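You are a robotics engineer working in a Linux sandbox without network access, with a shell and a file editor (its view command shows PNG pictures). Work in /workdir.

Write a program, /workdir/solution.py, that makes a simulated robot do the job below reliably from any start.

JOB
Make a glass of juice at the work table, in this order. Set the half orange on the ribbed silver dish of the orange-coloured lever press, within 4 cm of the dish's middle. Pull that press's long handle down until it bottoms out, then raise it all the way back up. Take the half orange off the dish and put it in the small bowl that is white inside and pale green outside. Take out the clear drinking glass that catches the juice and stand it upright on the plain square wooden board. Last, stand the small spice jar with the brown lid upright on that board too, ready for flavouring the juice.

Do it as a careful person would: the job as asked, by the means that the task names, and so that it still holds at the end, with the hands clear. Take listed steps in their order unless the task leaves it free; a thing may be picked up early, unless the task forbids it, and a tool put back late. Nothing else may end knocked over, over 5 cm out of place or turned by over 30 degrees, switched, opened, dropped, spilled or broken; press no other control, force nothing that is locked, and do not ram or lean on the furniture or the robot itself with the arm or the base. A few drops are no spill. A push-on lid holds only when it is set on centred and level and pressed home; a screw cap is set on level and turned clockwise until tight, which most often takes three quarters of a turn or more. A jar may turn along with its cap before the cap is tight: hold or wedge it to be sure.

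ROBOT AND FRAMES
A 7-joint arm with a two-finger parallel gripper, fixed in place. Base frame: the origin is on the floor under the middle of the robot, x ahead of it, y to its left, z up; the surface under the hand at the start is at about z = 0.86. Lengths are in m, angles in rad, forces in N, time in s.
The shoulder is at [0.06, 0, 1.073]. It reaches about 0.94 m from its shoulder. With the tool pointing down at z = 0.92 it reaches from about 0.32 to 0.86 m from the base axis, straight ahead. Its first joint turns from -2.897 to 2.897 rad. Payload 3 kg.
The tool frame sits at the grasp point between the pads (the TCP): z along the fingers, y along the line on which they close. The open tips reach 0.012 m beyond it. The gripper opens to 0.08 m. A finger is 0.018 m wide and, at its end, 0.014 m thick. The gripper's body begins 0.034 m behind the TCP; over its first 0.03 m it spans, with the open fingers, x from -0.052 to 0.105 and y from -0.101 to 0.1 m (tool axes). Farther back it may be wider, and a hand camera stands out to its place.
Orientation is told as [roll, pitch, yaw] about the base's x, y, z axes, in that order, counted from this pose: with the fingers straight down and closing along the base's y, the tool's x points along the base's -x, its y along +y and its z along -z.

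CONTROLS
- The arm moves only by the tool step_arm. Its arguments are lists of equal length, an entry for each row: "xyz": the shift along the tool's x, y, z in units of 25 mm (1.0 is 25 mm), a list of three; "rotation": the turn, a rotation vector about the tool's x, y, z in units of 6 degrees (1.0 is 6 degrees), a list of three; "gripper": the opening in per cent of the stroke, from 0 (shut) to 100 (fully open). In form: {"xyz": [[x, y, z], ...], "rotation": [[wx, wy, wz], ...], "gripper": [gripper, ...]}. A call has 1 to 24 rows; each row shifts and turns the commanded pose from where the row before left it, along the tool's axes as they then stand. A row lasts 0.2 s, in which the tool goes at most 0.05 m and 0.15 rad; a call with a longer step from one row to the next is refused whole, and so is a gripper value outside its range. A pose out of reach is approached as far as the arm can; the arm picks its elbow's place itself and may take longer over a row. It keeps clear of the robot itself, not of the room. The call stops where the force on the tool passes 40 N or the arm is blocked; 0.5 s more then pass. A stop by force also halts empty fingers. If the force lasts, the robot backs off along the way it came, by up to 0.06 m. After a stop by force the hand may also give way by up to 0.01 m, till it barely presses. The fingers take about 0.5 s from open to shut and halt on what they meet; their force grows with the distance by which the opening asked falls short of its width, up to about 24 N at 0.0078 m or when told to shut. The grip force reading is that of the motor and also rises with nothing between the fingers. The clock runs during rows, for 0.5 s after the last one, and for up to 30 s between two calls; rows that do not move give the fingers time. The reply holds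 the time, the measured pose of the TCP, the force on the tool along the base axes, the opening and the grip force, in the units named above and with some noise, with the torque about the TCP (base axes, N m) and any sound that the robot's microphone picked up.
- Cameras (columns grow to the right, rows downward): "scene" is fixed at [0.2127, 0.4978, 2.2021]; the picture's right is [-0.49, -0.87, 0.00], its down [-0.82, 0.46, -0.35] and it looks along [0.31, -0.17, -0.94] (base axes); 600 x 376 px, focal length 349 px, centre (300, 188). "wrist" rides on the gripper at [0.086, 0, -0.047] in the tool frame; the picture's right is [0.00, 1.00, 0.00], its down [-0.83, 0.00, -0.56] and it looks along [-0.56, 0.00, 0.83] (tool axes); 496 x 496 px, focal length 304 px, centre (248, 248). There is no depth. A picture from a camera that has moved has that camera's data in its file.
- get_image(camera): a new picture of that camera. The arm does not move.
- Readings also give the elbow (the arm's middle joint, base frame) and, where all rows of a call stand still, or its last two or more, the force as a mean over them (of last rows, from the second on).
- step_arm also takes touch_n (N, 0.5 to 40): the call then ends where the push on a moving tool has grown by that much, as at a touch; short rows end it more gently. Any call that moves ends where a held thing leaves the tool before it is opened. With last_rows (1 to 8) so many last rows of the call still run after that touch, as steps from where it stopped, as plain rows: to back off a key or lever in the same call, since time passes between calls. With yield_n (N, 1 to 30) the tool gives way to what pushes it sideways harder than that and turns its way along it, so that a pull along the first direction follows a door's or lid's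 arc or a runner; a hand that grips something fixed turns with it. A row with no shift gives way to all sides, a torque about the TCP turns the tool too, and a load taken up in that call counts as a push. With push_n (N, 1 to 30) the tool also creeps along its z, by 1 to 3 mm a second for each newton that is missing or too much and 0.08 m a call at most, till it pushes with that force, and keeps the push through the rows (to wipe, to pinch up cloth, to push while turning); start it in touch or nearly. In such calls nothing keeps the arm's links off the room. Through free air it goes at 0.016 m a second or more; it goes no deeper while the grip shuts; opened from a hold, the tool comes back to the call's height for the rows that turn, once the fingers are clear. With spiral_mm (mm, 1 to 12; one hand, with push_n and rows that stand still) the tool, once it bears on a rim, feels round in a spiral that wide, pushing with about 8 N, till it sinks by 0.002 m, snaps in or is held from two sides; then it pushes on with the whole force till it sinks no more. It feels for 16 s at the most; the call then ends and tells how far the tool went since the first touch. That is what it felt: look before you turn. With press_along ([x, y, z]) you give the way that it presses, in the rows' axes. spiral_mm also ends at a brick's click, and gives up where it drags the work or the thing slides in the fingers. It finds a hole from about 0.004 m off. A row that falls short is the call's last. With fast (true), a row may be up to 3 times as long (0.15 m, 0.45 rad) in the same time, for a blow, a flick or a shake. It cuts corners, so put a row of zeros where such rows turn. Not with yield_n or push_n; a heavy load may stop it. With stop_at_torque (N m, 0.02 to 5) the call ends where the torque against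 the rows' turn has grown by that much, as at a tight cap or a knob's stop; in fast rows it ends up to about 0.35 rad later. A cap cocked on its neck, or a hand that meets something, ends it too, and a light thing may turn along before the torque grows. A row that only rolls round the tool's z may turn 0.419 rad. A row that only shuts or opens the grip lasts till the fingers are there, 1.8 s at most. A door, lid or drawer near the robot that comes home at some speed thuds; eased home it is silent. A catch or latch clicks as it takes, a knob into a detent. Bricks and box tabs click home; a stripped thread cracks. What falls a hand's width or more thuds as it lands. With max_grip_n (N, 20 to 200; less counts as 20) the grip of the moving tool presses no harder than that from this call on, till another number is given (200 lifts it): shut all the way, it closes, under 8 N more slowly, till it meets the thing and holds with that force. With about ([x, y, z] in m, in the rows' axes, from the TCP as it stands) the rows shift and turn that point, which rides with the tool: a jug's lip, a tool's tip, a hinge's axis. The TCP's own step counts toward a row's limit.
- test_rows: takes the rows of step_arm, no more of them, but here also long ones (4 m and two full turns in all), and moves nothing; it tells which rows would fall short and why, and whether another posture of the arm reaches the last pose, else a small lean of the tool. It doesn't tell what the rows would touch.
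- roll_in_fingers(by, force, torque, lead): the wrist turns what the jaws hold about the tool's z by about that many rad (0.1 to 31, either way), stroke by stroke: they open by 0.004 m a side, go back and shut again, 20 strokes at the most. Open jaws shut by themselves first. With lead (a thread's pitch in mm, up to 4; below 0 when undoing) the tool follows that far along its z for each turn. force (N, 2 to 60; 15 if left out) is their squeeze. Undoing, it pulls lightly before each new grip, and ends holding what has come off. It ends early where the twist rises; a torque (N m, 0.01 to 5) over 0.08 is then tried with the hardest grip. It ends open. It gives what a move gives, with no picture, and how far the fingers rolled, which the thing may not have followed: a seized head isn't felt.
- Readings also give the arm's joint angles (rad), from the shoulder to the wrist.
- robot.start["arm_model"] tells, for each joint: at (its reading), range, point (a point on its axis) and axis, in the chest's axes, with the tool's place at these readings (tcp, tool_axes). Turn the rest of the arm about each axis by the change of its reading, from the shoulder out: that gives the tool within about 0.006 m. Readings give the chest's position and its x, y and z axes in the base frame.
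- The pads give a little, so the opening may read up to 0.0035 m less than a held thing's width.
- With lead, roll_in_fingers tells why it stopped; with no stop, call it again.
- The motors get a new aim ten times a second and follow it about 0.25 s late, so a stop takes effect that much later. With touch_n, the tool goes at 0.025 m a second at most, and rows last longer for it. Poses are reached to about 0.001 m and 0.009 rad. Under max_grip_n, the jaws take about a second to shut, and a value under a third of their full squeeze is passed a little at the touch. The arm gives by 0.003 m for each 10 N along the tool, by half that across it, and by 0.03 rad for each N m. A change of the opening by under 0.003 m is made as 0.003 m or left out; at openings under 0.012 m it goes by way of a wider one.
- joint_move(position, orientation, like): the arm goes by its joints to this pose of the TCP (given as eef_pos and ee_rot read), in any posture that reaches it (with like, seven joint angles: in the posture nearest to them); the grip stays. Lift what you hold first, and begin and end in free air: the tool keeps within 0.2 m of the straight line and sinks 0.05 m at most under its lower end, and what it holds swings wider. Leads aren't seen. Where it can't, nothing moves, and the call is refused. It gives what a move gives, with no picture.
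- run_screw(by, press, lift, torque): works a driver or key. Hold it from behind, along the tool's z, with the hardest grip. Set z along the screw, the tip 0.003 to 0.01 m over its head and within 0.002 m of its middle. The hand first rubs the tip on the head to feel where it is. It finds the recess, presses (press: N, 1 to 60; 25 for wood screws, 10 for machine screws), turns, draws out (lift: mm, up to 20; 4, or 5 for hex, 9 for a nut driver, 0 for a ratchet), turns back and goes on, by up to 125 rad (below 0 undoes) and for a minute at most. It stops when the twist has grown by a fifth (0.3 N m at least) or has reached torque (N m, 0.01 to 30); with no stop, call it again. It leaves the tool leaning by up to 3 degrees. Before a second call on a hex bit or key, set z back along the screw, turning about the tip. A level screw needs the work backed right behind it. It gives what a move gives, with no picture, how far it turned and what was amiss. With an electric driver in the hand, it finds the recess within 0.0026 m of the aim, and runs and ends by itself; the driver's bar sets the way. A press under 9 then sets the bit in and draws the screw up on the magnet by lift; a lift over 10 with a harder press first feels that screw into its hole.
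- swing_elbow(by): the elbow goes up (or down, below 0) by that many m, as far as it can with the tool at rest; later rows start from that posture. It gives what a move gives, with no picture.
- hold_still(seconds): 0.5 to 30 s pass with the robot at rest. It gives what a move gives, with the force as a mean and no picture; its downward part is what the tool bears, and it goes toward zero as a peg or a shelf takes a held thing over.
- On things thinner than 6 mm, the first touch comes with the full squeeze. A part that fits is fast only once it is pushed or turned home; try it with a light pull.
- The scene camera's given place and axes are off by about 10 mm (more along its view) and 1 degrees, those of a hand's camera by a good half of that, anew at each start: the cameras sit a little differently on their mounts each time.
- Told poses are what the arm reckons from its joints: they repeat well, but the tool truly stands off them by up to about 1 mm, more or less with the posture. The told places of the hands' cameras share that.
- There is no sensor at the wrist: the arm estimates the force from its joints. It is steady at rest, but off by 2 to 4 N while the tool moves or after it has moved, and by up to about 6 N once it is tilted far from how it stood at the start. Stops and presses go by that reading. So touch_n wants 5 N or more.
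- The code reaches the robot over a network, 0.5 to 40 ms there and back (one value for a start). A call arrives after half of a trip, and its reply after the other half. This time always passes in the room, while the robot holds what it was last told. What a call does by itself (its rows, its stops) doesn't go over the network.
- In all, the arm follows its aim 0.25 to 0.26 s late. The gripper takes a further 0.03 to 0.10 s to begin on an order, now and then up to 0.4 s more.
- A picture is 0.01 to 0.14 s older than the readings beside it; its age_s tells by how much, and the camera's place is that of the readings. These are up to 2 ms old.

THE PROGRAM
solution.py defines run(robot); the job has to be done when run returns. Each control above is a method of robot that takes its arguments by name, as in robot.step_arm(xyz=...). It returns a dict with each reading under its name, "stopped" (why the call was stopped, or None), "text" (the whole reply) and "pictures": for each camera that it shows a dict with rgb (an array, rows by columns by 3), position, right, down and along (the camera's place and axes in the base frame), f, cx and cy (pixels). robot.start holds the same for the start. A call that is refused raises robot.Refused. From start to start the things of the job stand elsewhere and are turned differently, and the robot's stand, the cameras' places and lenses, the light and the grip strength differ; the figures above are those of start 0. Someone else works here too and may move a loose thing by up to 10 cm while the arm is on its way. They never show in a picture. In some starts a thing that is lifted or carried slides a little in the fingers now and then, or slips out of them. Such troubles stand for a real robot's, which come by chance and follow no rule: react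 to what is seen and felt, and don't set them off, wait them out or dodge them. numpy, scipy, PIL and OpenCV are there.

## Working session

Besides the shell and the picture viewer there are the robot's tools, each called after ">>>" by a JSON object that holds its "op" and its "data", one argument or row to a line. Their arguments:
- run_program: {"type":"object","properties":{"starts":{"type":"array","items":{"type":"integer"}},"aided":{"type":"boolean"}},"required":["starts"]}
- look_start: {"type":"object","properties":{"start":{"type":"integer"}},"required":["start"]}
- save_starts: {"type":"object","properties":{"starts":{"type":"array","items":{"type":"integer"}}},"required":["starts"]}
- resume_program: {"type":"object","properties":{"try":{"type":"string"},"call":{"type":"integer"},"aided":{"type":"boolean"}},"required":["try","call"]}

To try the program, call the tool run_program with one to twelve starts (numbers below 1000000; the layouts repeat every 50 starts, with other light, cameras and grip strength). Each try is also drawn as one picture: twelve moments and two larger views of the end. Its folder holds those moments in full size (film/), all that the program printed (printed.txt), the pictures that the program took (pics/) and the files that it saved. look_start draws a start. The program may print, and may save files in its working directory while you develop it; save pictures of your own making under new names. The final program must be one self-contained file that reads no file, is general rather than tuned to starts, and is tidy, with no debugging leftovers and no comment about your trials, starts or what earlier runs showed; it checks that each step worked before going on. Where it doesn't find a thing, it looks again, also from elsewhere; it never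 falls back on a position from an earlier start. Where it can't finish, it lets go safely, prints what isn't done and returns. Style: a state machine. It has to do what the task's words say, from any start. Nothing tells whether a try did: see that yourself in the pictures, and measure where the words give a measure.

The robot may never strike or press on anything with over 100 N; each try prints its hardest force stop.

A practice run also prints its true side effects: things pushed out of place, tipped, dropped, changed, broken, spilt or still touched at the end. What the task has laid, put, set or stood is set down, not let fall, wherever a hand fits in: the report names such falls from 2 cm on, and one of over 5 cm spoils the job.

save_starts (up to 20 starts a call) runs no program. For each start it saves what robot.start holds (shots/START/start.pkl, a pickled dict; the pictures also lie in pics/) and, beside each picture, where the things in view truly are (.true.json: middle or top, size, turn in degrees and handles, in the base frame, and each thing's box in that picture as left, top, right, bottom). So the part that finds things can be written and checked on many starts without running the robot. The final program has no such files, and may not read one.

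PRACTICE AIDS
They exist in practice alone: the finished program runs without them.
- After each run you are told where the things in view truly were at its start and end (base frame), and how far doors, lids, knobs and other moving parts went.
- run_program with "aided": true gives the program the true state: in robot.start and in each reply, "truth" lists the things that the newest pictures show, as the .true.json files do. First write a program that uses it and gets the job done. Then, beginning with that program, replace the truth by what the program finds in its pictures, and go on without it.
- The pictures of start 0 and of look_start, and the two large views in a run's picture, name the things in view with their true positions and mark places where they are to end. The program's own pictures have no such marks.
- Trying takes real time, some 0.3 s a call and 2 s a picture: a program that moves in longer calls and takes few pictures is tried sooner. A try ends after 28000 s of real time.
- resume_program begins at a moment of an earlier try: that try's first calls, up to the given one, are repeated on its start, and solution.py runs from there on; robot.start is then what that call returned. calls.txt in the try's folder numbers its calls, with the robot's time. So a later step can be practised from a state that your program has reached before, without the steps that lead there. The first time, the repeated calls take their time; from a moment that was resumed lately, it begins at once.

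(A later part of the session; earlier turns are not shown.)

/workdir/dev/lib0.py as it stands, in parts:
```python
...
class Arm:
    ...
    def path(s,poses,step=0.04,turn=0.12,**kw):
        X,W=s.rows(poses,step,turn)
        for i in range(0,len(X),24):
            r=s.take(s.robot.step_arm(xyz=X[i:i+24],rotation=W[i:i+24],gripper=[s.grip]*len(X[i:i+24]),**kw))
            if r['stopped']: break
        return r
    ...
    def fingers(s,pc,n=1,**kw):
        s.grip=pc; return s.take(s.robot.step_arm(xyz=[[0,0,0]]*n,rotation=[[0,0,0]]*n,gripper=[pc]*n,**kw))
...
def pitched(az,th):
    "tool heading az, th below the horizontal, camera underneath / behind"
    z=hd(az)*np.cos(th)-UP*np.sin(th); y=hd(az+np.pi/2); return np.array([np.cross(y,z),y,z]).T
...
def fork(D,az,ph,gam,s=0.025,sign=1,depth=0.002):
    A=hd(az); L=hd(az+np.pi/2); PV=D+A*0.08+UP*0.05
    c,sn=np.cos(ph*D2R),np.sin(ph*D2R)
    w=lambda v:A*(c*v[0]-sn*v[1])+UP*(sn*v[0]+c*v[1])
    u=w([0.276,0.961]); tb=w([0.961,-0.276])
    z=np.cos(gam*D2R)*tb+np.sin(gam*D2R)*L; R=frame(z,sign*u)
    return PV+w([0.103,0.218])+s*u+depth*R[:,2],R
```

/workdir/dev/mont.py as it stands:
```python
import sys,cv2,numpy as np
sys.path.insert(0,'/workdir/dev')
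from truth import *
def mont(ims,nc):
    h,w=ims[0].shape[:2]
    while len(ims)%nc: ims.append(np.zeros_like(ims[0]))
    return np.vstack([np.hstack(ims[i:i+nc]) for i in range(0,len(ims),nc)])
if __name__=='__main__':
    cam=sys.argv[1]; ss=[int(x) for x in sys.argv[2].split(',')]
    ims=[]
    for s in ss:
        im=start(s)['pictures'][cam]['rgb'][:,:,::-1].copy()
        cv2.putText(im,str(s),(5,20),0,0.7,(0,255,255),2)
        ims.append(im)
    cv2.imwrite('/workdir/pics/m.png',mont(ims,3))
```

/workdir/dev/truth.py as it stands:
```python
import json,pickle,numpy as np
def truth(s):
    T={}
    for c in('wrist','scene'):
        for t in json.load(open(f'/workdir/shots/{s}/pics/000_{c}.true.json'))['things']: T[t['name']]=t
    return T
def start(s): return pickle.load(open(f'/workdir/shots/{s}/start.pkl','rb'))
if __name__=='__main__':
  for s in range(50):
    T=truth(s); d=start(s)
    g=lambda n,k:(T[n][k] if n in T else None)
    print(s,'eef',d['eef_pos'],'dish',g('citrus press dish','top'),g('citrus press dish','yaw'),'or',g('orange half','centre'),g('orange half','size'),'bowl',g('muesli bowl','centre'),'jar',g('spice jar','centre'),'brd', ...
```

```bash
mkdir -p /workdir/src; cd /workdir; cat > src/p1_geometry.py <<'EOF'
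"""Makes a glass of juice with the lever press and sets glass and spice jar on the board."""
from dataclasses import dataclass
from itertools import combinations, product

import cv2
import numpy as np
from scipy.ndimage import maximum_filter
from scipy.optimize import least_squares
from scipy.spatial.transform import Rotation

# ---------------------------------------------------------------------------------------------
# Sizes (m) and frames
# ---------------------------------------------------------------------------------------------
DEG = np.pi / 180
UP = np.array([0.0, 0.0, 1.0])
TABLE = 0.86
ARM_AXIS = np.array([0.06, 0.0, 0.0])
FINGERS_DOWN = np.diag([-1.0, 1.0, -1.0])
STROKE = 0.08
CAMERA_IN_TOOL = np.array([0.086, 0.0, -0.047])

ORANGE_RADIUS = 0.037
BOWL_RADIUS, BOWL_HEIGHT = 0.058, 0.061
JAR_RADIUS, JAR_HEIGHT, LID_RADIUS = 0.022, 0.087, 0.019
GLASS_RADIUS, GLASS_HEIGHT = 0.034, 0.095
BOARD_HALF, BOARD_TOP = (0.100, 0.095), TABLE + 0.012
DISH_RADIUS, DISH_TOP = 0.055, TABLE + 0.169
PLINTH_TOP = TABLE + 0.016


def unit(v):
    v = np.asarray(v, float)
    return v / np.linalg.norm(v, axis=-1, keepdims=True)


def at_height(point, z):
    return np.array([point[0], point[1], z])


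def gap(a, b):
    """Horizontal distance between two points."""
    return float(np.hypot(a[0] - b[0], a[1] - b[1]))


def compass(heading):
    """Horizontal unit vector(s) for a heading."""
    heading = np.asarray(heading, float)
    return np.stack([np.cos(heading), np.sin(heading), np.zeros_like(heading)], -1)


def bearing(point):
    """Heading of a point as seen from the arm's first joint."""
    return float(np.arctan2(point[1] - ARM_AXIS[1], point[0] - ARM_AXIS[0]))


def wrapped(angle, middle=0.0):
    return (angle - middle + np.pi) % (2 * np.pi) - np.pi + middle


@dataclass
class Pose:
    """A tool pose. With no roll the fingers close horizontally; at a pitch of 90 degrees they
    point straight down, and the hand camera trails behind the heading."""
    point: np.ndarray
    heading: float
    pitch: float
    roll: float = 0.0

    @property
    def axes(self):
        angles = [self.heading, self.pitch - np.pi / 2, -self.roll]
        return Rotation.from_euler("ZYX", angles).as_matrix() @ FINGERS_DOWN

    @classmethod
    def from_axes(cls, point, axes):
        heading, pitch, roll = Rotation.from_matrix(axes @ FINGERS_DOWN).as_euler("ZYX")
        return cls(np.array(point, float), heading, pitch + np.pi / 2, -roll)

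    @classmethod
    def for_camera(cls, place, heading, pitch):
        """The pose that brings the hand camera to the given place."""
        pose = cls(np.array(place, float), heading, pitch)
        return pose.shifted(-pose.axes @ CAMERA_IN_TOOL)

    def shifted(self, by):
        return Pose(self.point + by, self.heading, self.pitch, self.roll)

    def at(self, z):
        return self.shifted((z - self.point[2]) * UP)

    def backed(self, distance):
        """Drawn back along the fingers."""
        return self.shifted(-distance * self.axes[:, 2])
EOF
python - <<'EOF'
import sys; sys.path.insert(0,'/workdir/dev')
exec(open('/workdir/src/p1_geometry.py').read())
import lib0
for az,th in ((0,70),(30,50),(130,170)):
    print(np.round(Pose(np.zeros(3),az*DEG,th*DEG).axes-lib0.pitched(az*DEG,th*DEG),3).max(), np.round(Pose(np.zeros(3),az*DEG,th*DEG).axes[:,2],2),np.round(lib0.pitched(az*DEG,th*DEG)[:,2],2))
for ph in (0,30,60,94):
    p,R=lib0.fork(np.array([.6,.3,1.029]),0,ph,min(90,65+.4*ph)); P=Pose.from_axes(p,R); print(ph,np.round(p,3),np.degrees([P.heading,P.pitch,P.roll]).round(0),R.T.round(2).tolist())
from truth import *
print([ (round(np.degrees(start(s)['ee_rot'][2])), round(np.degrees(bearing(start(s)['eef_pos'])))) for s in range(50)])
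EOF
```

```text
-0.0 [ 0.34  0.   -0.94] [ 0.34  0.   -0.94]
-0.0 [ 0.56  0.32 -0.77] [ 0.56  0.32 -0.77]
-0.0 [ 0.63 -0.75 -0.17] [ 0.63 -0.75 -0.17]
0 [0.791 0.302 1.321] [180. 164.  65.] [[0.28, -0.0, 0.96], [0.87, -0.42, -0.25], [0.41, 0.91, -0.12]]
30 [0.655 0.302 1.344] [   0.  166. -103.] [[-0.24, 0.0, 0.97], [0.95, -0.22, 0.24], [0.22, 0.97, 0.05]]
60 [0.525 0.302 1.295] [  0. 136. -91.] [[-0.69, 0.0, 0.72], [0.72, -0.02, 0.69], [0.01, 1.0, 0.01]]
94 [0.431 0.302 1.172] [  0. 102. -90.] [[-0.98, 0.0, 0.21], [0.21, -0.0, 0.98], [0.0, 1.0, 0.0]]
[(0, 7), (0, 35), (0, 81), (0, 29), (0, 28), (0, 60), (0, 53), (0, 30), (0, -5), (0, 60), (0, 71), (0, 74), (0, 81), (0, 36), (0, 9), (0, 79), (0, 64), (0, 81), (0, 24), (0, -8), (0, -14), (0, 19), (0, 8), (0, 84), (0, 60), (0, 48), (0, 50), (0, 29), (0, 15), (0, 24), (0, -33), (0, 41), (0, -27), (0, 57), (0, -1), (0, -13), (0, 18), (0, 44), (0, 33), (0, 82), (0, 27), (0, 41), (0, 40), (0, 56), (0, 0), (0, 22), (0, -11), (0, 41), (0, 1), (0, 17)]
```

```bash
cd /workdir; ls runs/018_start31 runs/018_start31/pics; cat runs/018_start31/pics/*1_wrist.json | head -c 1500; echo; cat runs/018_start31/calls.txt | head; du -sh runs; df -h . | tail -1
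```

```text
runs/018_start31:
a.pkl
b0.pkl
b1.pkl
b2.pkl
calls.txt
film
film.png
j0.pkl
j1.pkl
j2.pkl
pics
printed.txt
solution.py

runs/018_start31/pics:
000_scene.json
000_scene.png
000_wrist.json
000_wrist.png
002_wrist.json
002_wrist.png
003_scene.json
003_scene.png
008_wrist.json
008_wrist.png
013_wrist.json
013_wrist.png
018_wrist.json
018_wrist.png
020_scene.json
020_scene.png
025_wrist.json
025_wrist.png
030_wrist.json
030_wrist.png
035_wrist.json
035_wrist.png

1 2.1 s step_arm
2 2.1 s get_image
3 2.2 s get_image
4 4.2 s step_arm
5 7.9 s step_arm
6 8.9 s hold_still
7 8.9 s get_image
8 10.7 s step_arm
9 14.4 s step_arm
10 15.4 s hold_still
214M	runs
/dev/vda        252G  1.7G   80G   3% /cat: 'runs/018_start31/pics/*1_wrist.json': No such file or directory
```

```bash
cd /workdir; cat >> src/p1_geometry.py <<'EOF'


@dataclass
class Frame:
    """A tool pose given by its axes."""
    point: np.ndarray
    axes: np.ndarray

    def shifted(self, by):
        return Frame(self.point + by, self.axes)

    def backed(self, distance):
        return self.shifted(-distance * self.axes[:, 2])


def unwound(pose):
    """The pose's heading, counted within the range through which the wrist can turn."""
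    return wrapped(pose.heading, bearing(pose.point) + 45 * DEG)


def between(a, b, count):
    """Poses along the straight way from a to b, without a."""
    first, last = (np.r_[p.point, unwound(p), p.pitch, p.roll] for p in (a, b))
    return [Pose(v[:3], *v[3:]) for v in np.linspace(first, last, count + 1)[1:]]


def route(poses, count=6):
    """Poses along the straight ways through the given poses, without the first."""
    return [p for a, b in zip(poses, poses[1:]) for p in between(a, b, count)]
EOF
cat > src/p2_arm.py <<'EOF'


# ---------------------------------------------------------------------------------------------
# The arm: its shape, its reach and its motions
# ---------------------------------------------------------------------------------------------
class Trouble(Exception):
    """A step did not go as it should."""


def hand_spheres(opening):
    """Spheres (x, y, z, radius) in the tool frame that cover the hand and the last link."""
    spheres = []
    for side in (-1, 1):
        spheres += [(0, side * (opening / 2 + 0.006), 0.003, 0.009),
                    (0, side * (opening / 2 + 0.012), -0.022, 0.013)]
    spheres += [(0, y, -0.054, 0.021) for y in np.linspace(-0.084, 0.084, 8)]
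    spheres += [(0, y, -0.080, 0.030) for y in np.linspace(-0.072, 0.072, 5)]
    spheres += [(-0.036, 0, -0.060, 0.021), (0.090, 0, -0.064, 0.020), (0.055, 0, -0.080, 0.012),
                (0, 0, -0.130, 0.047), (0, -0.065, -0.125, 0.027), (0, 0, -0.170, 0.047),
                (0, 0, -0.210, 0.053), (0, 0, -0.240, 0.050)]
    return np.array(spheres)


class ArmModel:
    """Kinematics for many postures at once, used to compare ways before taking one."""
    # Spheres on the forearm: along it from the wrist, along the wrist's axis, radius.
    FOREARM = np.array([(0, 0, 0.056), (0, 0.075, 0.056), (-0.10, 0.08, 0.04),
                        (-0.20, 0.02, 0.06), (-0.28, 0, 0.06)])

    def __init__(self, start):
        model, chest = start["arm_model"], np.array(start["chest position"])
        self.at = np.array(model["at"])
        self.low, self.high = np.array(model["range"]).T
        self.points, self.axes = np.array(model["point"]) + chest, unit(model["axis"])
        self.tcp = np.array(model["tcp"]) + chest
        self.tool = Rotation.from_matrix(np.array(model["tool_axes"]).T).as_matrix()

    def forward(self, joints):
        """Tool point, tool axes, and a point and the axis of each joint."""
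        turn = np.broadcast_to(np.eye(3), (len(joints), 3, 3))
        shift = np.zeros((len(joints), 3))
        points, axes = [], []
        for point, axis, angle in zip(self.points, self.axes, (joints - self.at).T):
            points.append(turn @ point + shift)
            axes.append(turn @ axis)
            turn = turn @ Rotation.from_rotvec(angle[:, None] * axis).as_matrix()
            shift = points[-1] - turn @ point
        return turn @ self.tcp + shift, turn @ self.tool, np.stack(points, 1), np.stack(axes, 1)

    def approach(self, joints, point, axes, rounds=6):
        """The postures nearest to the given ones for these tool poses, and what they miss by."""
        for _ in range(rounds):
            tcp, tool, pivots, hinges = self.forward(joints)
            twist = Rotation.from_matrix(axes @ tool.transpose(0, 2, 1)).as_rotvec()
            error = np.concatenate([point - tcp, 0.3 * twist], 1)
            effect = np.concatenate([np.cross(hinges, tcp[:, None] - pivots), 0.3 * hinges], 2)
            miss = np.linalg.norm(error, axis=1)
            normal = effect.transpose(0, 2, 1) @ effect
            normal += (1e-4 + 0.02 * miss)[:, None, None] * np.eye(6)
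            step = (effect @ np.linalg.solve(normal, error[..., None]))[..., 0]
            joints = np.clip(joints + step, self.low, self.high)
        return joints, miss

    def spheres(self, joints, opening):
        """Centres and radii of the spheres that cover hand and forearm."""
        tcp, tool, pivots, hinges = self.forward(joints)
        hand = hand_spheres(opening)
        centres = tcp[:, None] + hand[:, :3] @ tool.transpose(0, 2, 1)
        forearm = pivots[:, 4, None] + self.FOREARM[:, :2] @ hinges[:, 4:6]
        return np.concatenate([centres, forearm], 1), np.r_[hand[:, 3], self.FOREARM[:, 2]]

    def slack(self, joints):
        """How far the postures are from a joint's limit or the stretched arm (rad)."""
        to_limit = np.minimum(joints - self.low, self.high - joints).min(1)
        return np.minimum(to_limit, joints[:, 3] - 0.55)


def clearance(centres, radii, obstacles):
    """Least distance of each set of spheres from upright cylinders (x, y, radius, foot, top)."""
    cylinders = np.array(obstacles)
    centres = centres[:, :, None]
    out = np.linalg.norm(centres[..., :2] - cylinders[:, :2], axis=-1) - cylinders[:, 2]
    over = np.maximum(cylinders[:, 3] - centres[..., 2], centres[..., 2] - cylinders[:, 4])
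    distance = np.hypot(np.maximum(out, 0), np.maximum(over, 0)) + np.minimum(np.maximum(out, over), 0)
    return (distance.min(2) - radii).min(1)


class Arm:
    """Moves the real arm and keeps its latest readings."""

    def __init__(self, robot):
        self.robot = robot
        self.model = ArmModel(robot.start)
        self.opening = STROKE
        self.read(robot.start)
        self.pose = Pose.from_axes(self.point, self.axes)

    def read(self, reply):
        self.point = np.array(reply["eef_pos"])
        self.axes = Rotation.from_euler("xyz", reply["ee_rot"]).as_matrix() @ FINGERS_DOWN
        self.joints = np.array(reply["joint angles"])
        self.force = np.array(reply["wrist_force"])
        self.width, self.grip_force = reply["width"], reply["finger_force"]
        self.stopped = reply["stopped"]

    def rows(self, frames, stride, twist):
        """Rows of (shift, turn), in the controls' units, from the present pose through frames."""
        point, axes, rows = self.point, self.axes, []
        for frame in frames:
            shift = frame.point - point
            turn = Rotation.from_matrix(axes.T @ frame.axes).as_rotvec()
            count = int(max(np.linalg.norm(shift) / stride, np.linalg.norm(turn) / twist)) + 1
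            step = Rotation.from_rotvec(turn / count).as_matrix()
            for _ in range(count):
                rows.append(np.r_[axes.T @ shift / 0.025, turn / (6 * DEG)] / count)
                axes = axes @ step
            point = frame.point
        return rows

    def step(self, rows, **options):
        """Runs rows until they end or the arm is stopped."""
        for first in range(0, len(rows), 24):
            part = np.array(rows[first:first + 24])
            self.read(self.robot.step_arm(xyz=part[:, :3].tolist(), rotation=part[:, 3:].tolist(),
                                          gripper=[100 * self.opening / STROKE] * len(part),
                                          **options))
            if self.stopped:
                break

    def follow(self, frames, stride=0.04, twist=0.13, **options):
        """Moves through the frames and comes to rest; tells why it was stopped, if it was."""
        self.step(self.rows(frames, stride, twist) + [np.zeros(6)], **options)
        last = frames[-1]
        if isinstance(last, Pose) and not self.stopped:
            self.pose = last
        elif isinstance(last, Pose):
            self.pose = self.nearest_pose(frames)
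        return self.stopped

    def nearest_pose(self, poses):
        """The pose on the way through the given poses at which the arm stands."""
        way = [self.pose] + route([self.pose] + poses, 20)
        pose = min(way, key=lambda p: np.linalg.norm(p.point - self.point)
                   + 0.1 * np.linalg.norm(p.axes - self.axes))
        return pose.shifted(self.point - pose.point)

    def travel(self, poses, **options):
        """Goes straight from pose to pose, turning the wrist the way that it can turn."""
        way = []
        for a, b in zip([self.pose] + poses, poses):
            turn = max(abs(unwound(b) - unwound(a)), abs(b.pitch - a.pitch))
            way += between(a, b, int(turn / (14 * DEG)) + 1)
        return self.follow(way, **options)

    def set_opening(self, opening):
        self.opening = min(opening, STROKE)
        self.step([np.zeros(6)] * 2)

    def rest(self, seconds):
        self.read(self.robot.hold_still(seconds=seconds))
EOF
cat > dev/f1.py <<'EOF'

import pickle
def run(robot):
    a=Arm(robot); rec=[]
    def shot(tag):
        r=robot.get_image(camera='wrist'); rec.append(dict(tag=tag,pic=r['pictures']['wrist'],p=a.point,R=a.axes,q=a.joints,truth=r.get('truth')))
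    rec.append(dict(tag='start',pic=robot.start['pictures']['wrist'],scene=robot.start['pictures']['scene'],p=a.point,R=a.axes,q=a.joints,truth=robot.start.get('truth'),model=robot.start['arm_model']))
    stops=[(62,0,112),(42,70,126),(22,150,116),(2,170,126),(-20,90,112),(-42,10,124),(-62,-50,114)]
    if bearing(a.point)<0: stops=stops[::-1]
    for i,(b,t,th) in enumerate(stops):
        P=Pose.for_camera(ARM_AXIS+0.43*compass(b*DEG)+UP*(1.40 if i%2 else 1.34),(b+t)*DEG,th*DEG)
        q=a.joints[None]
        for w in between(a.pose,P,8): q,m=a.model.approach(q,w.point[None],w.axes[None])
        s=a.travel([P]); shot('survey'); print(b,s,np.round(a.point-P.point,4),a.joints,np.round(q[0]-a.joints,2))
        if i==2: rec[-1]['scene']=robot.get_image(camera='scene')['pictures']['scene']
    pickle.dump(rec,open('rec.pkl','wb'))
EOF
cat src/p1_geometry.py src/p2_arm.py dev/f1.py > solution.py; python -c "import solution"
```

```text
(no output)
```

>>> {"op": "run_program", "data": {
  "starts": [20,30],
  "aided": true
}}

```text
start 20: the program ran to its end; ended at 22 s after 15 calls; force stops 0; side effects: none; picture: runs/019_start20/film.png
truly, at the start (base frame, m): orange half middle [0.317, 0.091, 0.878], turned -6.0 degrees; citrus press dish top [0.605, 0.18, 1.029], turned -90.0 degrees; citrus press lever middle [0.726, 0.18, 1.212], turned to -0.0 degrees (shut 0.0, open 106.0); muesli bowl middle [0.791, 0.091, 0.89], turned 180.0 degrees; juice glass middle [0.605, 0.18, 0.924], turned 90.0 degrees; fruit board top [0.336, 0.634, 0.871], turned 3.0 degrees; spice jar middle [0.298, -0.106, 0.903], turned -58.0 degrees
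truly, at the end (base frame, m): orange half middle [0.317, 0.091, 0.878], turned -6.0 degrees; citrus press dish top [0.605, 0.18, 1.029], turned -90.0 degrees; citrus press lever middle [0.726, 0.18, 1.212], turned to -0.0 degrees (shut 0.0, open 106.0); muesli bowl middle [0.791, 0.091, 0.89], turned 180.0 degrees; fruit board top [0.336, 0.634, 0.871], turned 3.0 degrees; spice jar middle [0.298, -0.106, 0.903], turned -58.0 degrees; fruit board middle [0.336, 0.634, 0.866], turned 3.0 degrees
truly, parts that move: citrus press lever turns from 0 (shut) to 106 (open) degrees: -0 at the start, -0 to -0 on the way, -0 at the end; oat flaker crank turns from 0 (shut) to 360 (open) degrees: 0 at the start, 0 to 0 on the way, 0 at the end; churn crank turns from 0 (shut) to 360 (open) degrees: -0 at the start, -0 to -0 on the way, -0 at the end
-62 None [ 0.0004  0.0003 -0.0006] [-0.623 -0.059 -0.654  1.611  0.241  1.904  0.728] [ 0.01 -0.   -0.01  0.   -0.01 -0.   -0.  ]
-42 None [-0.0001  0.0006 -0.0003] [-0.391  0.286 -0.374  1.044 -0.044  2.409 -0.25 ] [-0.    0.01 -0.01 -0.01  0.01  0.01  0.  ]
-20 None [0.0004 0.0004 0.0008] [ 0.037 -0.323 -0.054  1.929 -0.379  1.66  -1.243] [-0. -0.  0.  0. -0. -0. -0.]
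2 None [ 0.0008 -0.0004  0.0004] [ 0.527 -0.894 -0.255  2.391 -0.52   1.079 -2.573] [-0.01  0.    0.01  0.    0.01 -0.   -0.01]
22 None [-0.0009  0.      0.0001] [ 0.628 -0.771 -0.024  2.393 -0.346  1.194 -2.314] [-0.    0.    0.   -0.    0.   -0.   -0.01]
42 None [-0.0005 -0.0002 -0.0006] [ 0.372 -0.129  0.642  1.607 -0.466  1.984 -1.079] [-0.03 -0.    0.02 -0.    0.   -0.    0.  ]
62 None [-0.     -0.0003 -0.0004] [ 0.445  0.117  0.693  1.41  -0.054  2.028  0.054] [-0.01 -0.    0.01  0.   -0.   -0.    0.  ]

start 30: the program ran to its end; ended at 22 s after 15 calls; force stops 0; side effects: none; picture: runs/019_start30/film.png
truly, at the start (base frame, m): orange half middle [0.353, -0.289, 0.878], turned 141.0 degrees; citrus press dish top [0.626, -0.301, 1.029], turned -135.0 degrees; citrus press lever middle [0.712, -0.386, 1.212], turned to -0.0 degrees (shut 0.0, open 106.0); muesli bowl middle [0.515, -0.645, 0.89], turned 150.0 degrees; juice glass middle [0.626, -0.301, 0.924], turned 45.0 degrees; fruit board top [0.676, 0.074, 0.871], turned -10.0 degrees; spice jar middle [0.297, -0.482, 0.903], turned -101.0 degrees
truly, at the end (base frame, m): orange half middle [0.353, -0.289, 0.878], turned 141.0 degrees; citrus press dish top [0.626, -0.301, 1.029], turned -135.0 degrees; citrus press lever middle [0.712, -0.386, 1.212], turned to -0.0 degrees (shut 0.0, open 106.0); muesli bowl middle [0.515, -0.645, 0.89], turned 150.0 degrees; fruit board top [0.676, 0.074, 0.871], turned -10.0 degrees; spice jar middle [0.297, -0.482, 0.903], turned -101.0 degrees
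truly, parts that move: citrus press lever turns from 0 (shut) to 106 (open) degrees: -0 at the start, -0 to -0 on the way, -0 at the end; oat flaker crank turns from 0 (shut) to 360 (open) degrees: 0 at the start, 0 to 0 on the way, 0 at the end
-62 None [ 0.0004  0.0001 -0.0001] [-0.819 -0.054 -0.468  1.611  0.244  1.902  0.717] [-0.02  0.    0.02 -0.    0.    0.   -0.  ]
-42 None [-0.0004  0.0001  0.0011] [-0.539  0.283 -0.183  1.028 -0.066  2.421 -0.208] [-0.01 -0.    0.01  0.   -0.   -0.    0.  ]
-20 None [-0.0008 -0.0005 -0.    ] [-0.134 -0.326  0.084  1.937 -0.339  1.642 -1.285] [-0.02  0.    0.02 -0.    0.   -0.   -0.  ]
2 None [ 0.0008  0.0004 -0.0014] [ 0.365 -0.873 -0.161  2.412 -0.396  1.016 -2.672] [ 0.02  0.   -0.01 -0.01 -0.01  0.02  0.01]
22 None [-0.0008 -0.0005  0.0007] [ 0.452 -0.775  0.094  2.396 -0.23   1.166 -2.41 ] [ 0.  0. -0.  0. -0. -0. -0.]
42 None [-0.0001  0.0006 -0.0002] [ 0.089 -0.168  0.883  1.609 -0.429  1.963 -1.121] [-0.05 -0.01  0.04  0.    0.01 -0.01 -0.01]
62 None [ 0.0002 -0.0005  0.0001] [ 0.206  0.143  0.965  1.415 -0.086  2.025  0.087] [-0.02  0.01  0.03 -0.   -0.01  0.    0.01]
```

```bash
cd /workdir; cat > dev/rv.py <<'EOF'
import sys,pickle,cv2,numpy as np
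sys.path.insert(0,'/workdir/dev')
from mont import mont
rec=pickle.load(open(sys.argv[1]+'/rec.pkl','rb'))
sel=[int(x) for x in sys.argv[2].split(',')] if len(sys.argv)>2 and sys.argv[2]!='all' else range(len(rec))
sc=float(sys.argv[3]) if len(sys.argv)>3 else 1
ims=[]
for i in sel:
    im=rec[i]['pic']['rgb'][:,:,::-1].copy(); im=cv2.resize(im,None,fx=sc,fy=sc,interpolation=cv2.INTER_AREA); cv2.putText(im,f"{i} {rec[i]['tag']}",(5,18),0,0.55,(0,255,255),2); ims.append(im)
cv2.imwrite('/workdir/pics/m.png',mont(ims,min(len(ims),int(sys.argv[4]) if len(sys.argv)>4 else 4)))
EOF
python dev/rv.py runs/019_start20 all 0.9
```

```text
(no output)
```

View /workdir/pics/m.png

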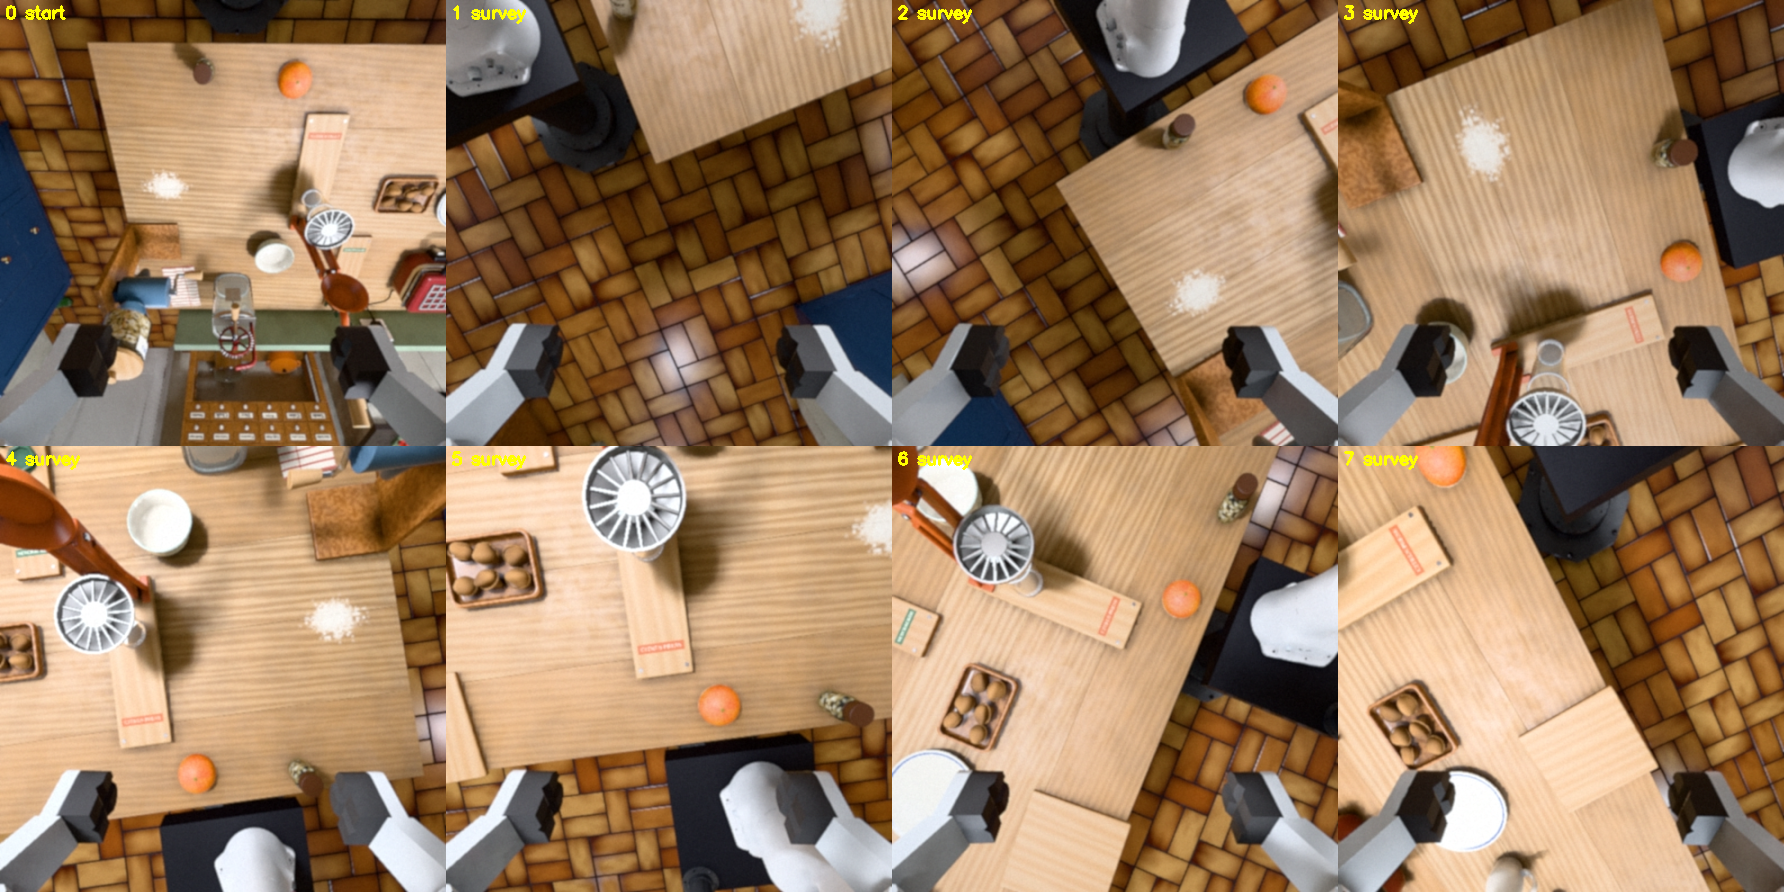

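```bash
cd /workdir; cat > dev/f2.py <<'EOF'

import pickle
def run(robot):
    a=Arm(robot); rec=[]
    def shot(tag):
        r=robot.get_image(camera='wrist'); rec.append(dict(tag=tag,pic=r['pictures']['wrist'],p=a.point,R=a.axes,q=a.joints,w=a.width,truth=r.get('truth')))
    rec.append(dict(tag='start',pic=robot.start['pictures']['wrist'],scene=robot.start['pictures']['scene'],p=a.point,R=a.axes,q=a.joints,w=a.width,truth=robot.start.get('truth'),model=robot.start['arm_model']))
    stops=[(55,0,108,0.42,1.36),(24,165,134,0.48,1.45),(-10,180,138,0.48,1.45),(-48,10,106,0.40,1.36)]
    if bearing(a.point)<0: stops=stops[::-1]
    for i,(b,t,th,r,z) in enumerate(stops):
        P=Pose.for_camera(ARM_AXIS+r*compass(b*DEG)+UP*z,(b+t)*DEG,th*DEG)
        for d in (0.05*compass(b*DEG+np.pi/2),0*UP,-0.05*compass(b*DEG)):
            s=a.travel([P.shifted(d)]); shot('survey')
        if s: print(b,s)
    print(a.joints)
    pickle.dump(rec,open('rec.pkl','wb'))
EOF
cat src/p1_geometry.py src/p2_arm.py dev/f2.py > solution.py; python -c "import solution"
```

```text
(no output)
```

>>> {"op": "run_program", "data": {
  "starts": [17,20,30,36],
  "aided": true
}}

```text
start 17: the program ran to its end; ended at 25 s after 25 calls; force stops 0; side effects: none; picture: runs/020_start17/film.png
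truly, at the start (base frame, m): orange half middle [0.462, 0.048, 0.878], turned 169.0 degrees; citrus press dish top [0.605, 0.23, 1.029], turned -90.0 degrees; citrus press lever middle [0.726, 0.23, 1.212], turned to -0.0 degrees (shut 0.0, open 106.0); muesli bowl middle [0.793, -0.043, 0.89], turned -19.0 degrees; juice glass middle [0.605, 0.23, 0.924], turned 90.0 degrees; fruit board top [0.362, 0.564, 0.871], turned 170.0 degrees; spice jar middle [0.486, -0.097, 0.903], turned 87.0 degrees
truly, at the end (base frame, m): orange half middle [0.462, 0.048, 0.878], turned 169.0 degrees; citrus press dish top [0.605, 0.23, 1.029], turned -90.0 degrees; citrus press lever middle [0.726, 0.23, 1.212], turned to -0.0 degrees (shut 0.0, open 106.0); muesli bowl middle [0.793, -0.043, 0.89], turned -19.0 degrees; fruit board top [0.362, 0.564, 0.871], turned 170.0 degrees; spice jar middle [0.486, -0.097, 0.903], turned 87.0 degrees; lid middle [0.486, -0.097, 0.942], turned 87.0 degrees
truly, parts that move: citrus press lever turns from 0 (shut) to 106 (open) degrees: -0 at the start, -0 to -0 on the way, -0 at the end; oat flaker crank turns from 0 (shut) to 360 (open) degrees: 0 at the start, 0 to 0 on the way, 0 at the end
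[ 0.394 -0.407 -0.911  1.682 -0.279  1.986  0.155]

start 20: the program ran to its end; ended at 27 s after 25 calls; force stops 0; side effects: none; picture: runs/020_start20/film.png
truly, at the start (base frame, m): orange half middle [0.317, 0.091, 0.878], turned -6.0 degrees; citrus press dish top [0.605, 0.18, 1.029], turned -90.0 degrees; citrus press lever middle [0.726, 0.18, 1.212], turned to -0.0 degrees (shut 0.0, open 106.0); muesli bowl middle [0.791, 0.091, 0.89], turned 180.0 degrees; juice glass middle [0.605, 0.18, 0.924], turned 90.0 degrees; fruit board top [0.336, 0.634, 0.871], turned 3.0 degrees; spice jar middle [0.298, -0.106, 0.903], turned -58.0 degrees
truly, at the end (base frame, m): orange half middle [0.317, 0.091, 0.878], turned -6.0 degrees; citrus press dish top [0.605, 0.18, 1.029], turned -90.0 degrees; citrus press lever middle [0.726, 0.18, 1.212], turned to -0.0 degrees (shut 0.0, open 106.0); muesli bowl middle [0.791, 0.091, 0.89], turned 180.0 degrees; juice glass middle [0.605, 0.18, 0.924], turned 90.0 degrees; fruit board top [0.336, 0.634, 0.871], turned 3.0 degrees; spice jar middle [0.298, -0.106, 0.903], turned -58.0 degrees
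truly, parts that move: citrus press lever turns from 0 (shut) to 106 (open) degrees: -0 at the start, -0 to -0 on the way, -0 at the end; oat flaker crank turns from 0 (shut) to 360 (open) degrees: 0 at the start, 0 to 0 on the way, 0 at the end
[ 0.386 -0.147  0.517  1.609  0.049  1.976 -0.068]

start 30: the program ran to its end; ended at 25 s after 25 calls; force stops 0; side effects: none; picture: runs/020_start30/film.png
truly, at the start (base frame, m): orange half middle [0.353, -0.289, 0.878], turned 141.0 degrees; citrus press dish top [0.626, -0.301, 1.029], turned -135.0 degrees; citrus press lever middle [0.712, -0.386, 1.212], turned to -0.0 degrees (shut 0.0, open 106.0); muesli bowl middle [0.515, -0.645, 0.89], turned 150.0 degrees; juice glass middle [0.626, -0.301, 0.924], turned 45.0 degrees; fruit board top [0.676, 0.074, 0.871], turned -10.0 degrees; spice jar middle [0.297, -0.482, 0.903], turned -101.0 degrees
truly, at the end (base frame, m): orange half middle [0.353, -0.289, 0.878], turned 141.0 degrees; citrus press dish top [0.626, -0.301, 1.029], turned -135.0 degrees; citrus press lever middle [0.712, -0.386, 1.212], turned to -0.0 degrees (shut 0.0, open 106.0); muesli bowl middle [0.515, -0.645, 0.89], turned 150.0 degrees; fruit board top [0.676, 0.074, 0.871], turned -10.0 degrees; spice jar middle [0.297, -0.482, 0.903], turned -101.0 degrees
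truly, parts that move: citrus press lever turns from 0 (shut) to 106 (open) degrees: -0 at the start, -0 to -0 on the way, -0 at the end; oat flaker crank turns from 0 (shut) to 360 (open) degrees: 0 at the start, 0 to 0 on the way, 0 at the end
[ 0.154 -0.171  0.717  1.607  0.084  1.974 -0.089]

start 36: the program ran to its end; ended at 26 s after 25 calls; force stops 0; side effects: none; picture: runs/020_start36/film.png
truly, at the start (base frame, m): orange half middle [0.457, 0.123, 0.878], turned 180.0 degrees; citrus press dish top [0.655, 0.28, 1.029], turned -90.0 degrees; citrus press lever middle [0.776, 0.28, 1.212], turned to -0.0 degrees (shut 0.0, open 106.0); muesli bowl middle [0.858, 0.146, 0.89], turned 98.0 degrees; juice glass middle [0.655, 0.28, 0.924], turned 90.0 degrees; fruit board top [0.438, 0.546, 0.871], turned 80.0 degrees; spice jar middle [0.458, -0.225, 0.903], turned 112.0 degrees
truly, at the end (base frame, m): orange half middle [0.457, 0.123, 0.878], turned 180.0 degrees; citrus press dish top [0.655, 0.28, 1.029], turned -90.0 degrees; citrus press lever middle [0.776, 0.28, 1.212], turned to -0.0 degrees (shut 0.0, open 106.0); muesli bowl middle [0.858, 0.146, 0.89], turned 98.0 degrees; juice glass middle [0.655, 0.28, 0.924], turned 90.0 degrees; fruit board top [0.438, 0.546, 0.871], turned 80.0 degrees; spice jar middle [0.458, -0.225, 0.903], turned 112.0 degrees; lid middle [0.458, -0.225, 0.942], turned 112.0 degrees
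truly, parts that move: citrus press lever turns from 0 (shut) to 106 (open) degrees: -0 at the start, -0 to -0 on the way, -0 at the end; oat flaker crank turns from 0 (shut) to 360 (open) degrees: 0 at the start, 0 to 0 on the way, 0 at the end
[-0.518 -0.213 -0.229  1.691 -0.075  1.939 -0.087]
```

```bash
cd /workdir; python - <<'EOF'
import sys,pickle,cv2,numpy as np
sys.path.insert(0,'/workdir/dev')
from mont import mont
ims=[]
for s in (17,30,36):
    rec=pickle.load(open(f'runs/020_start{s}/rec.pkl','rb'))
    for i in (2,5,8,11):
        im=rec[i]['pic']['rgb'][:,:,::-1].copy(); cv2.putText(im,f"{s} {i}",(5,18),0,0.55,(0,255,255),2); ims.append(cv2.resize(im,None,fx=.85,fy=.85,interpolation=cv2.INTER_AREA))
cv2.imwrite('pics/m.png',mont(ims,4))
EOF
```

```text
(no output)
```

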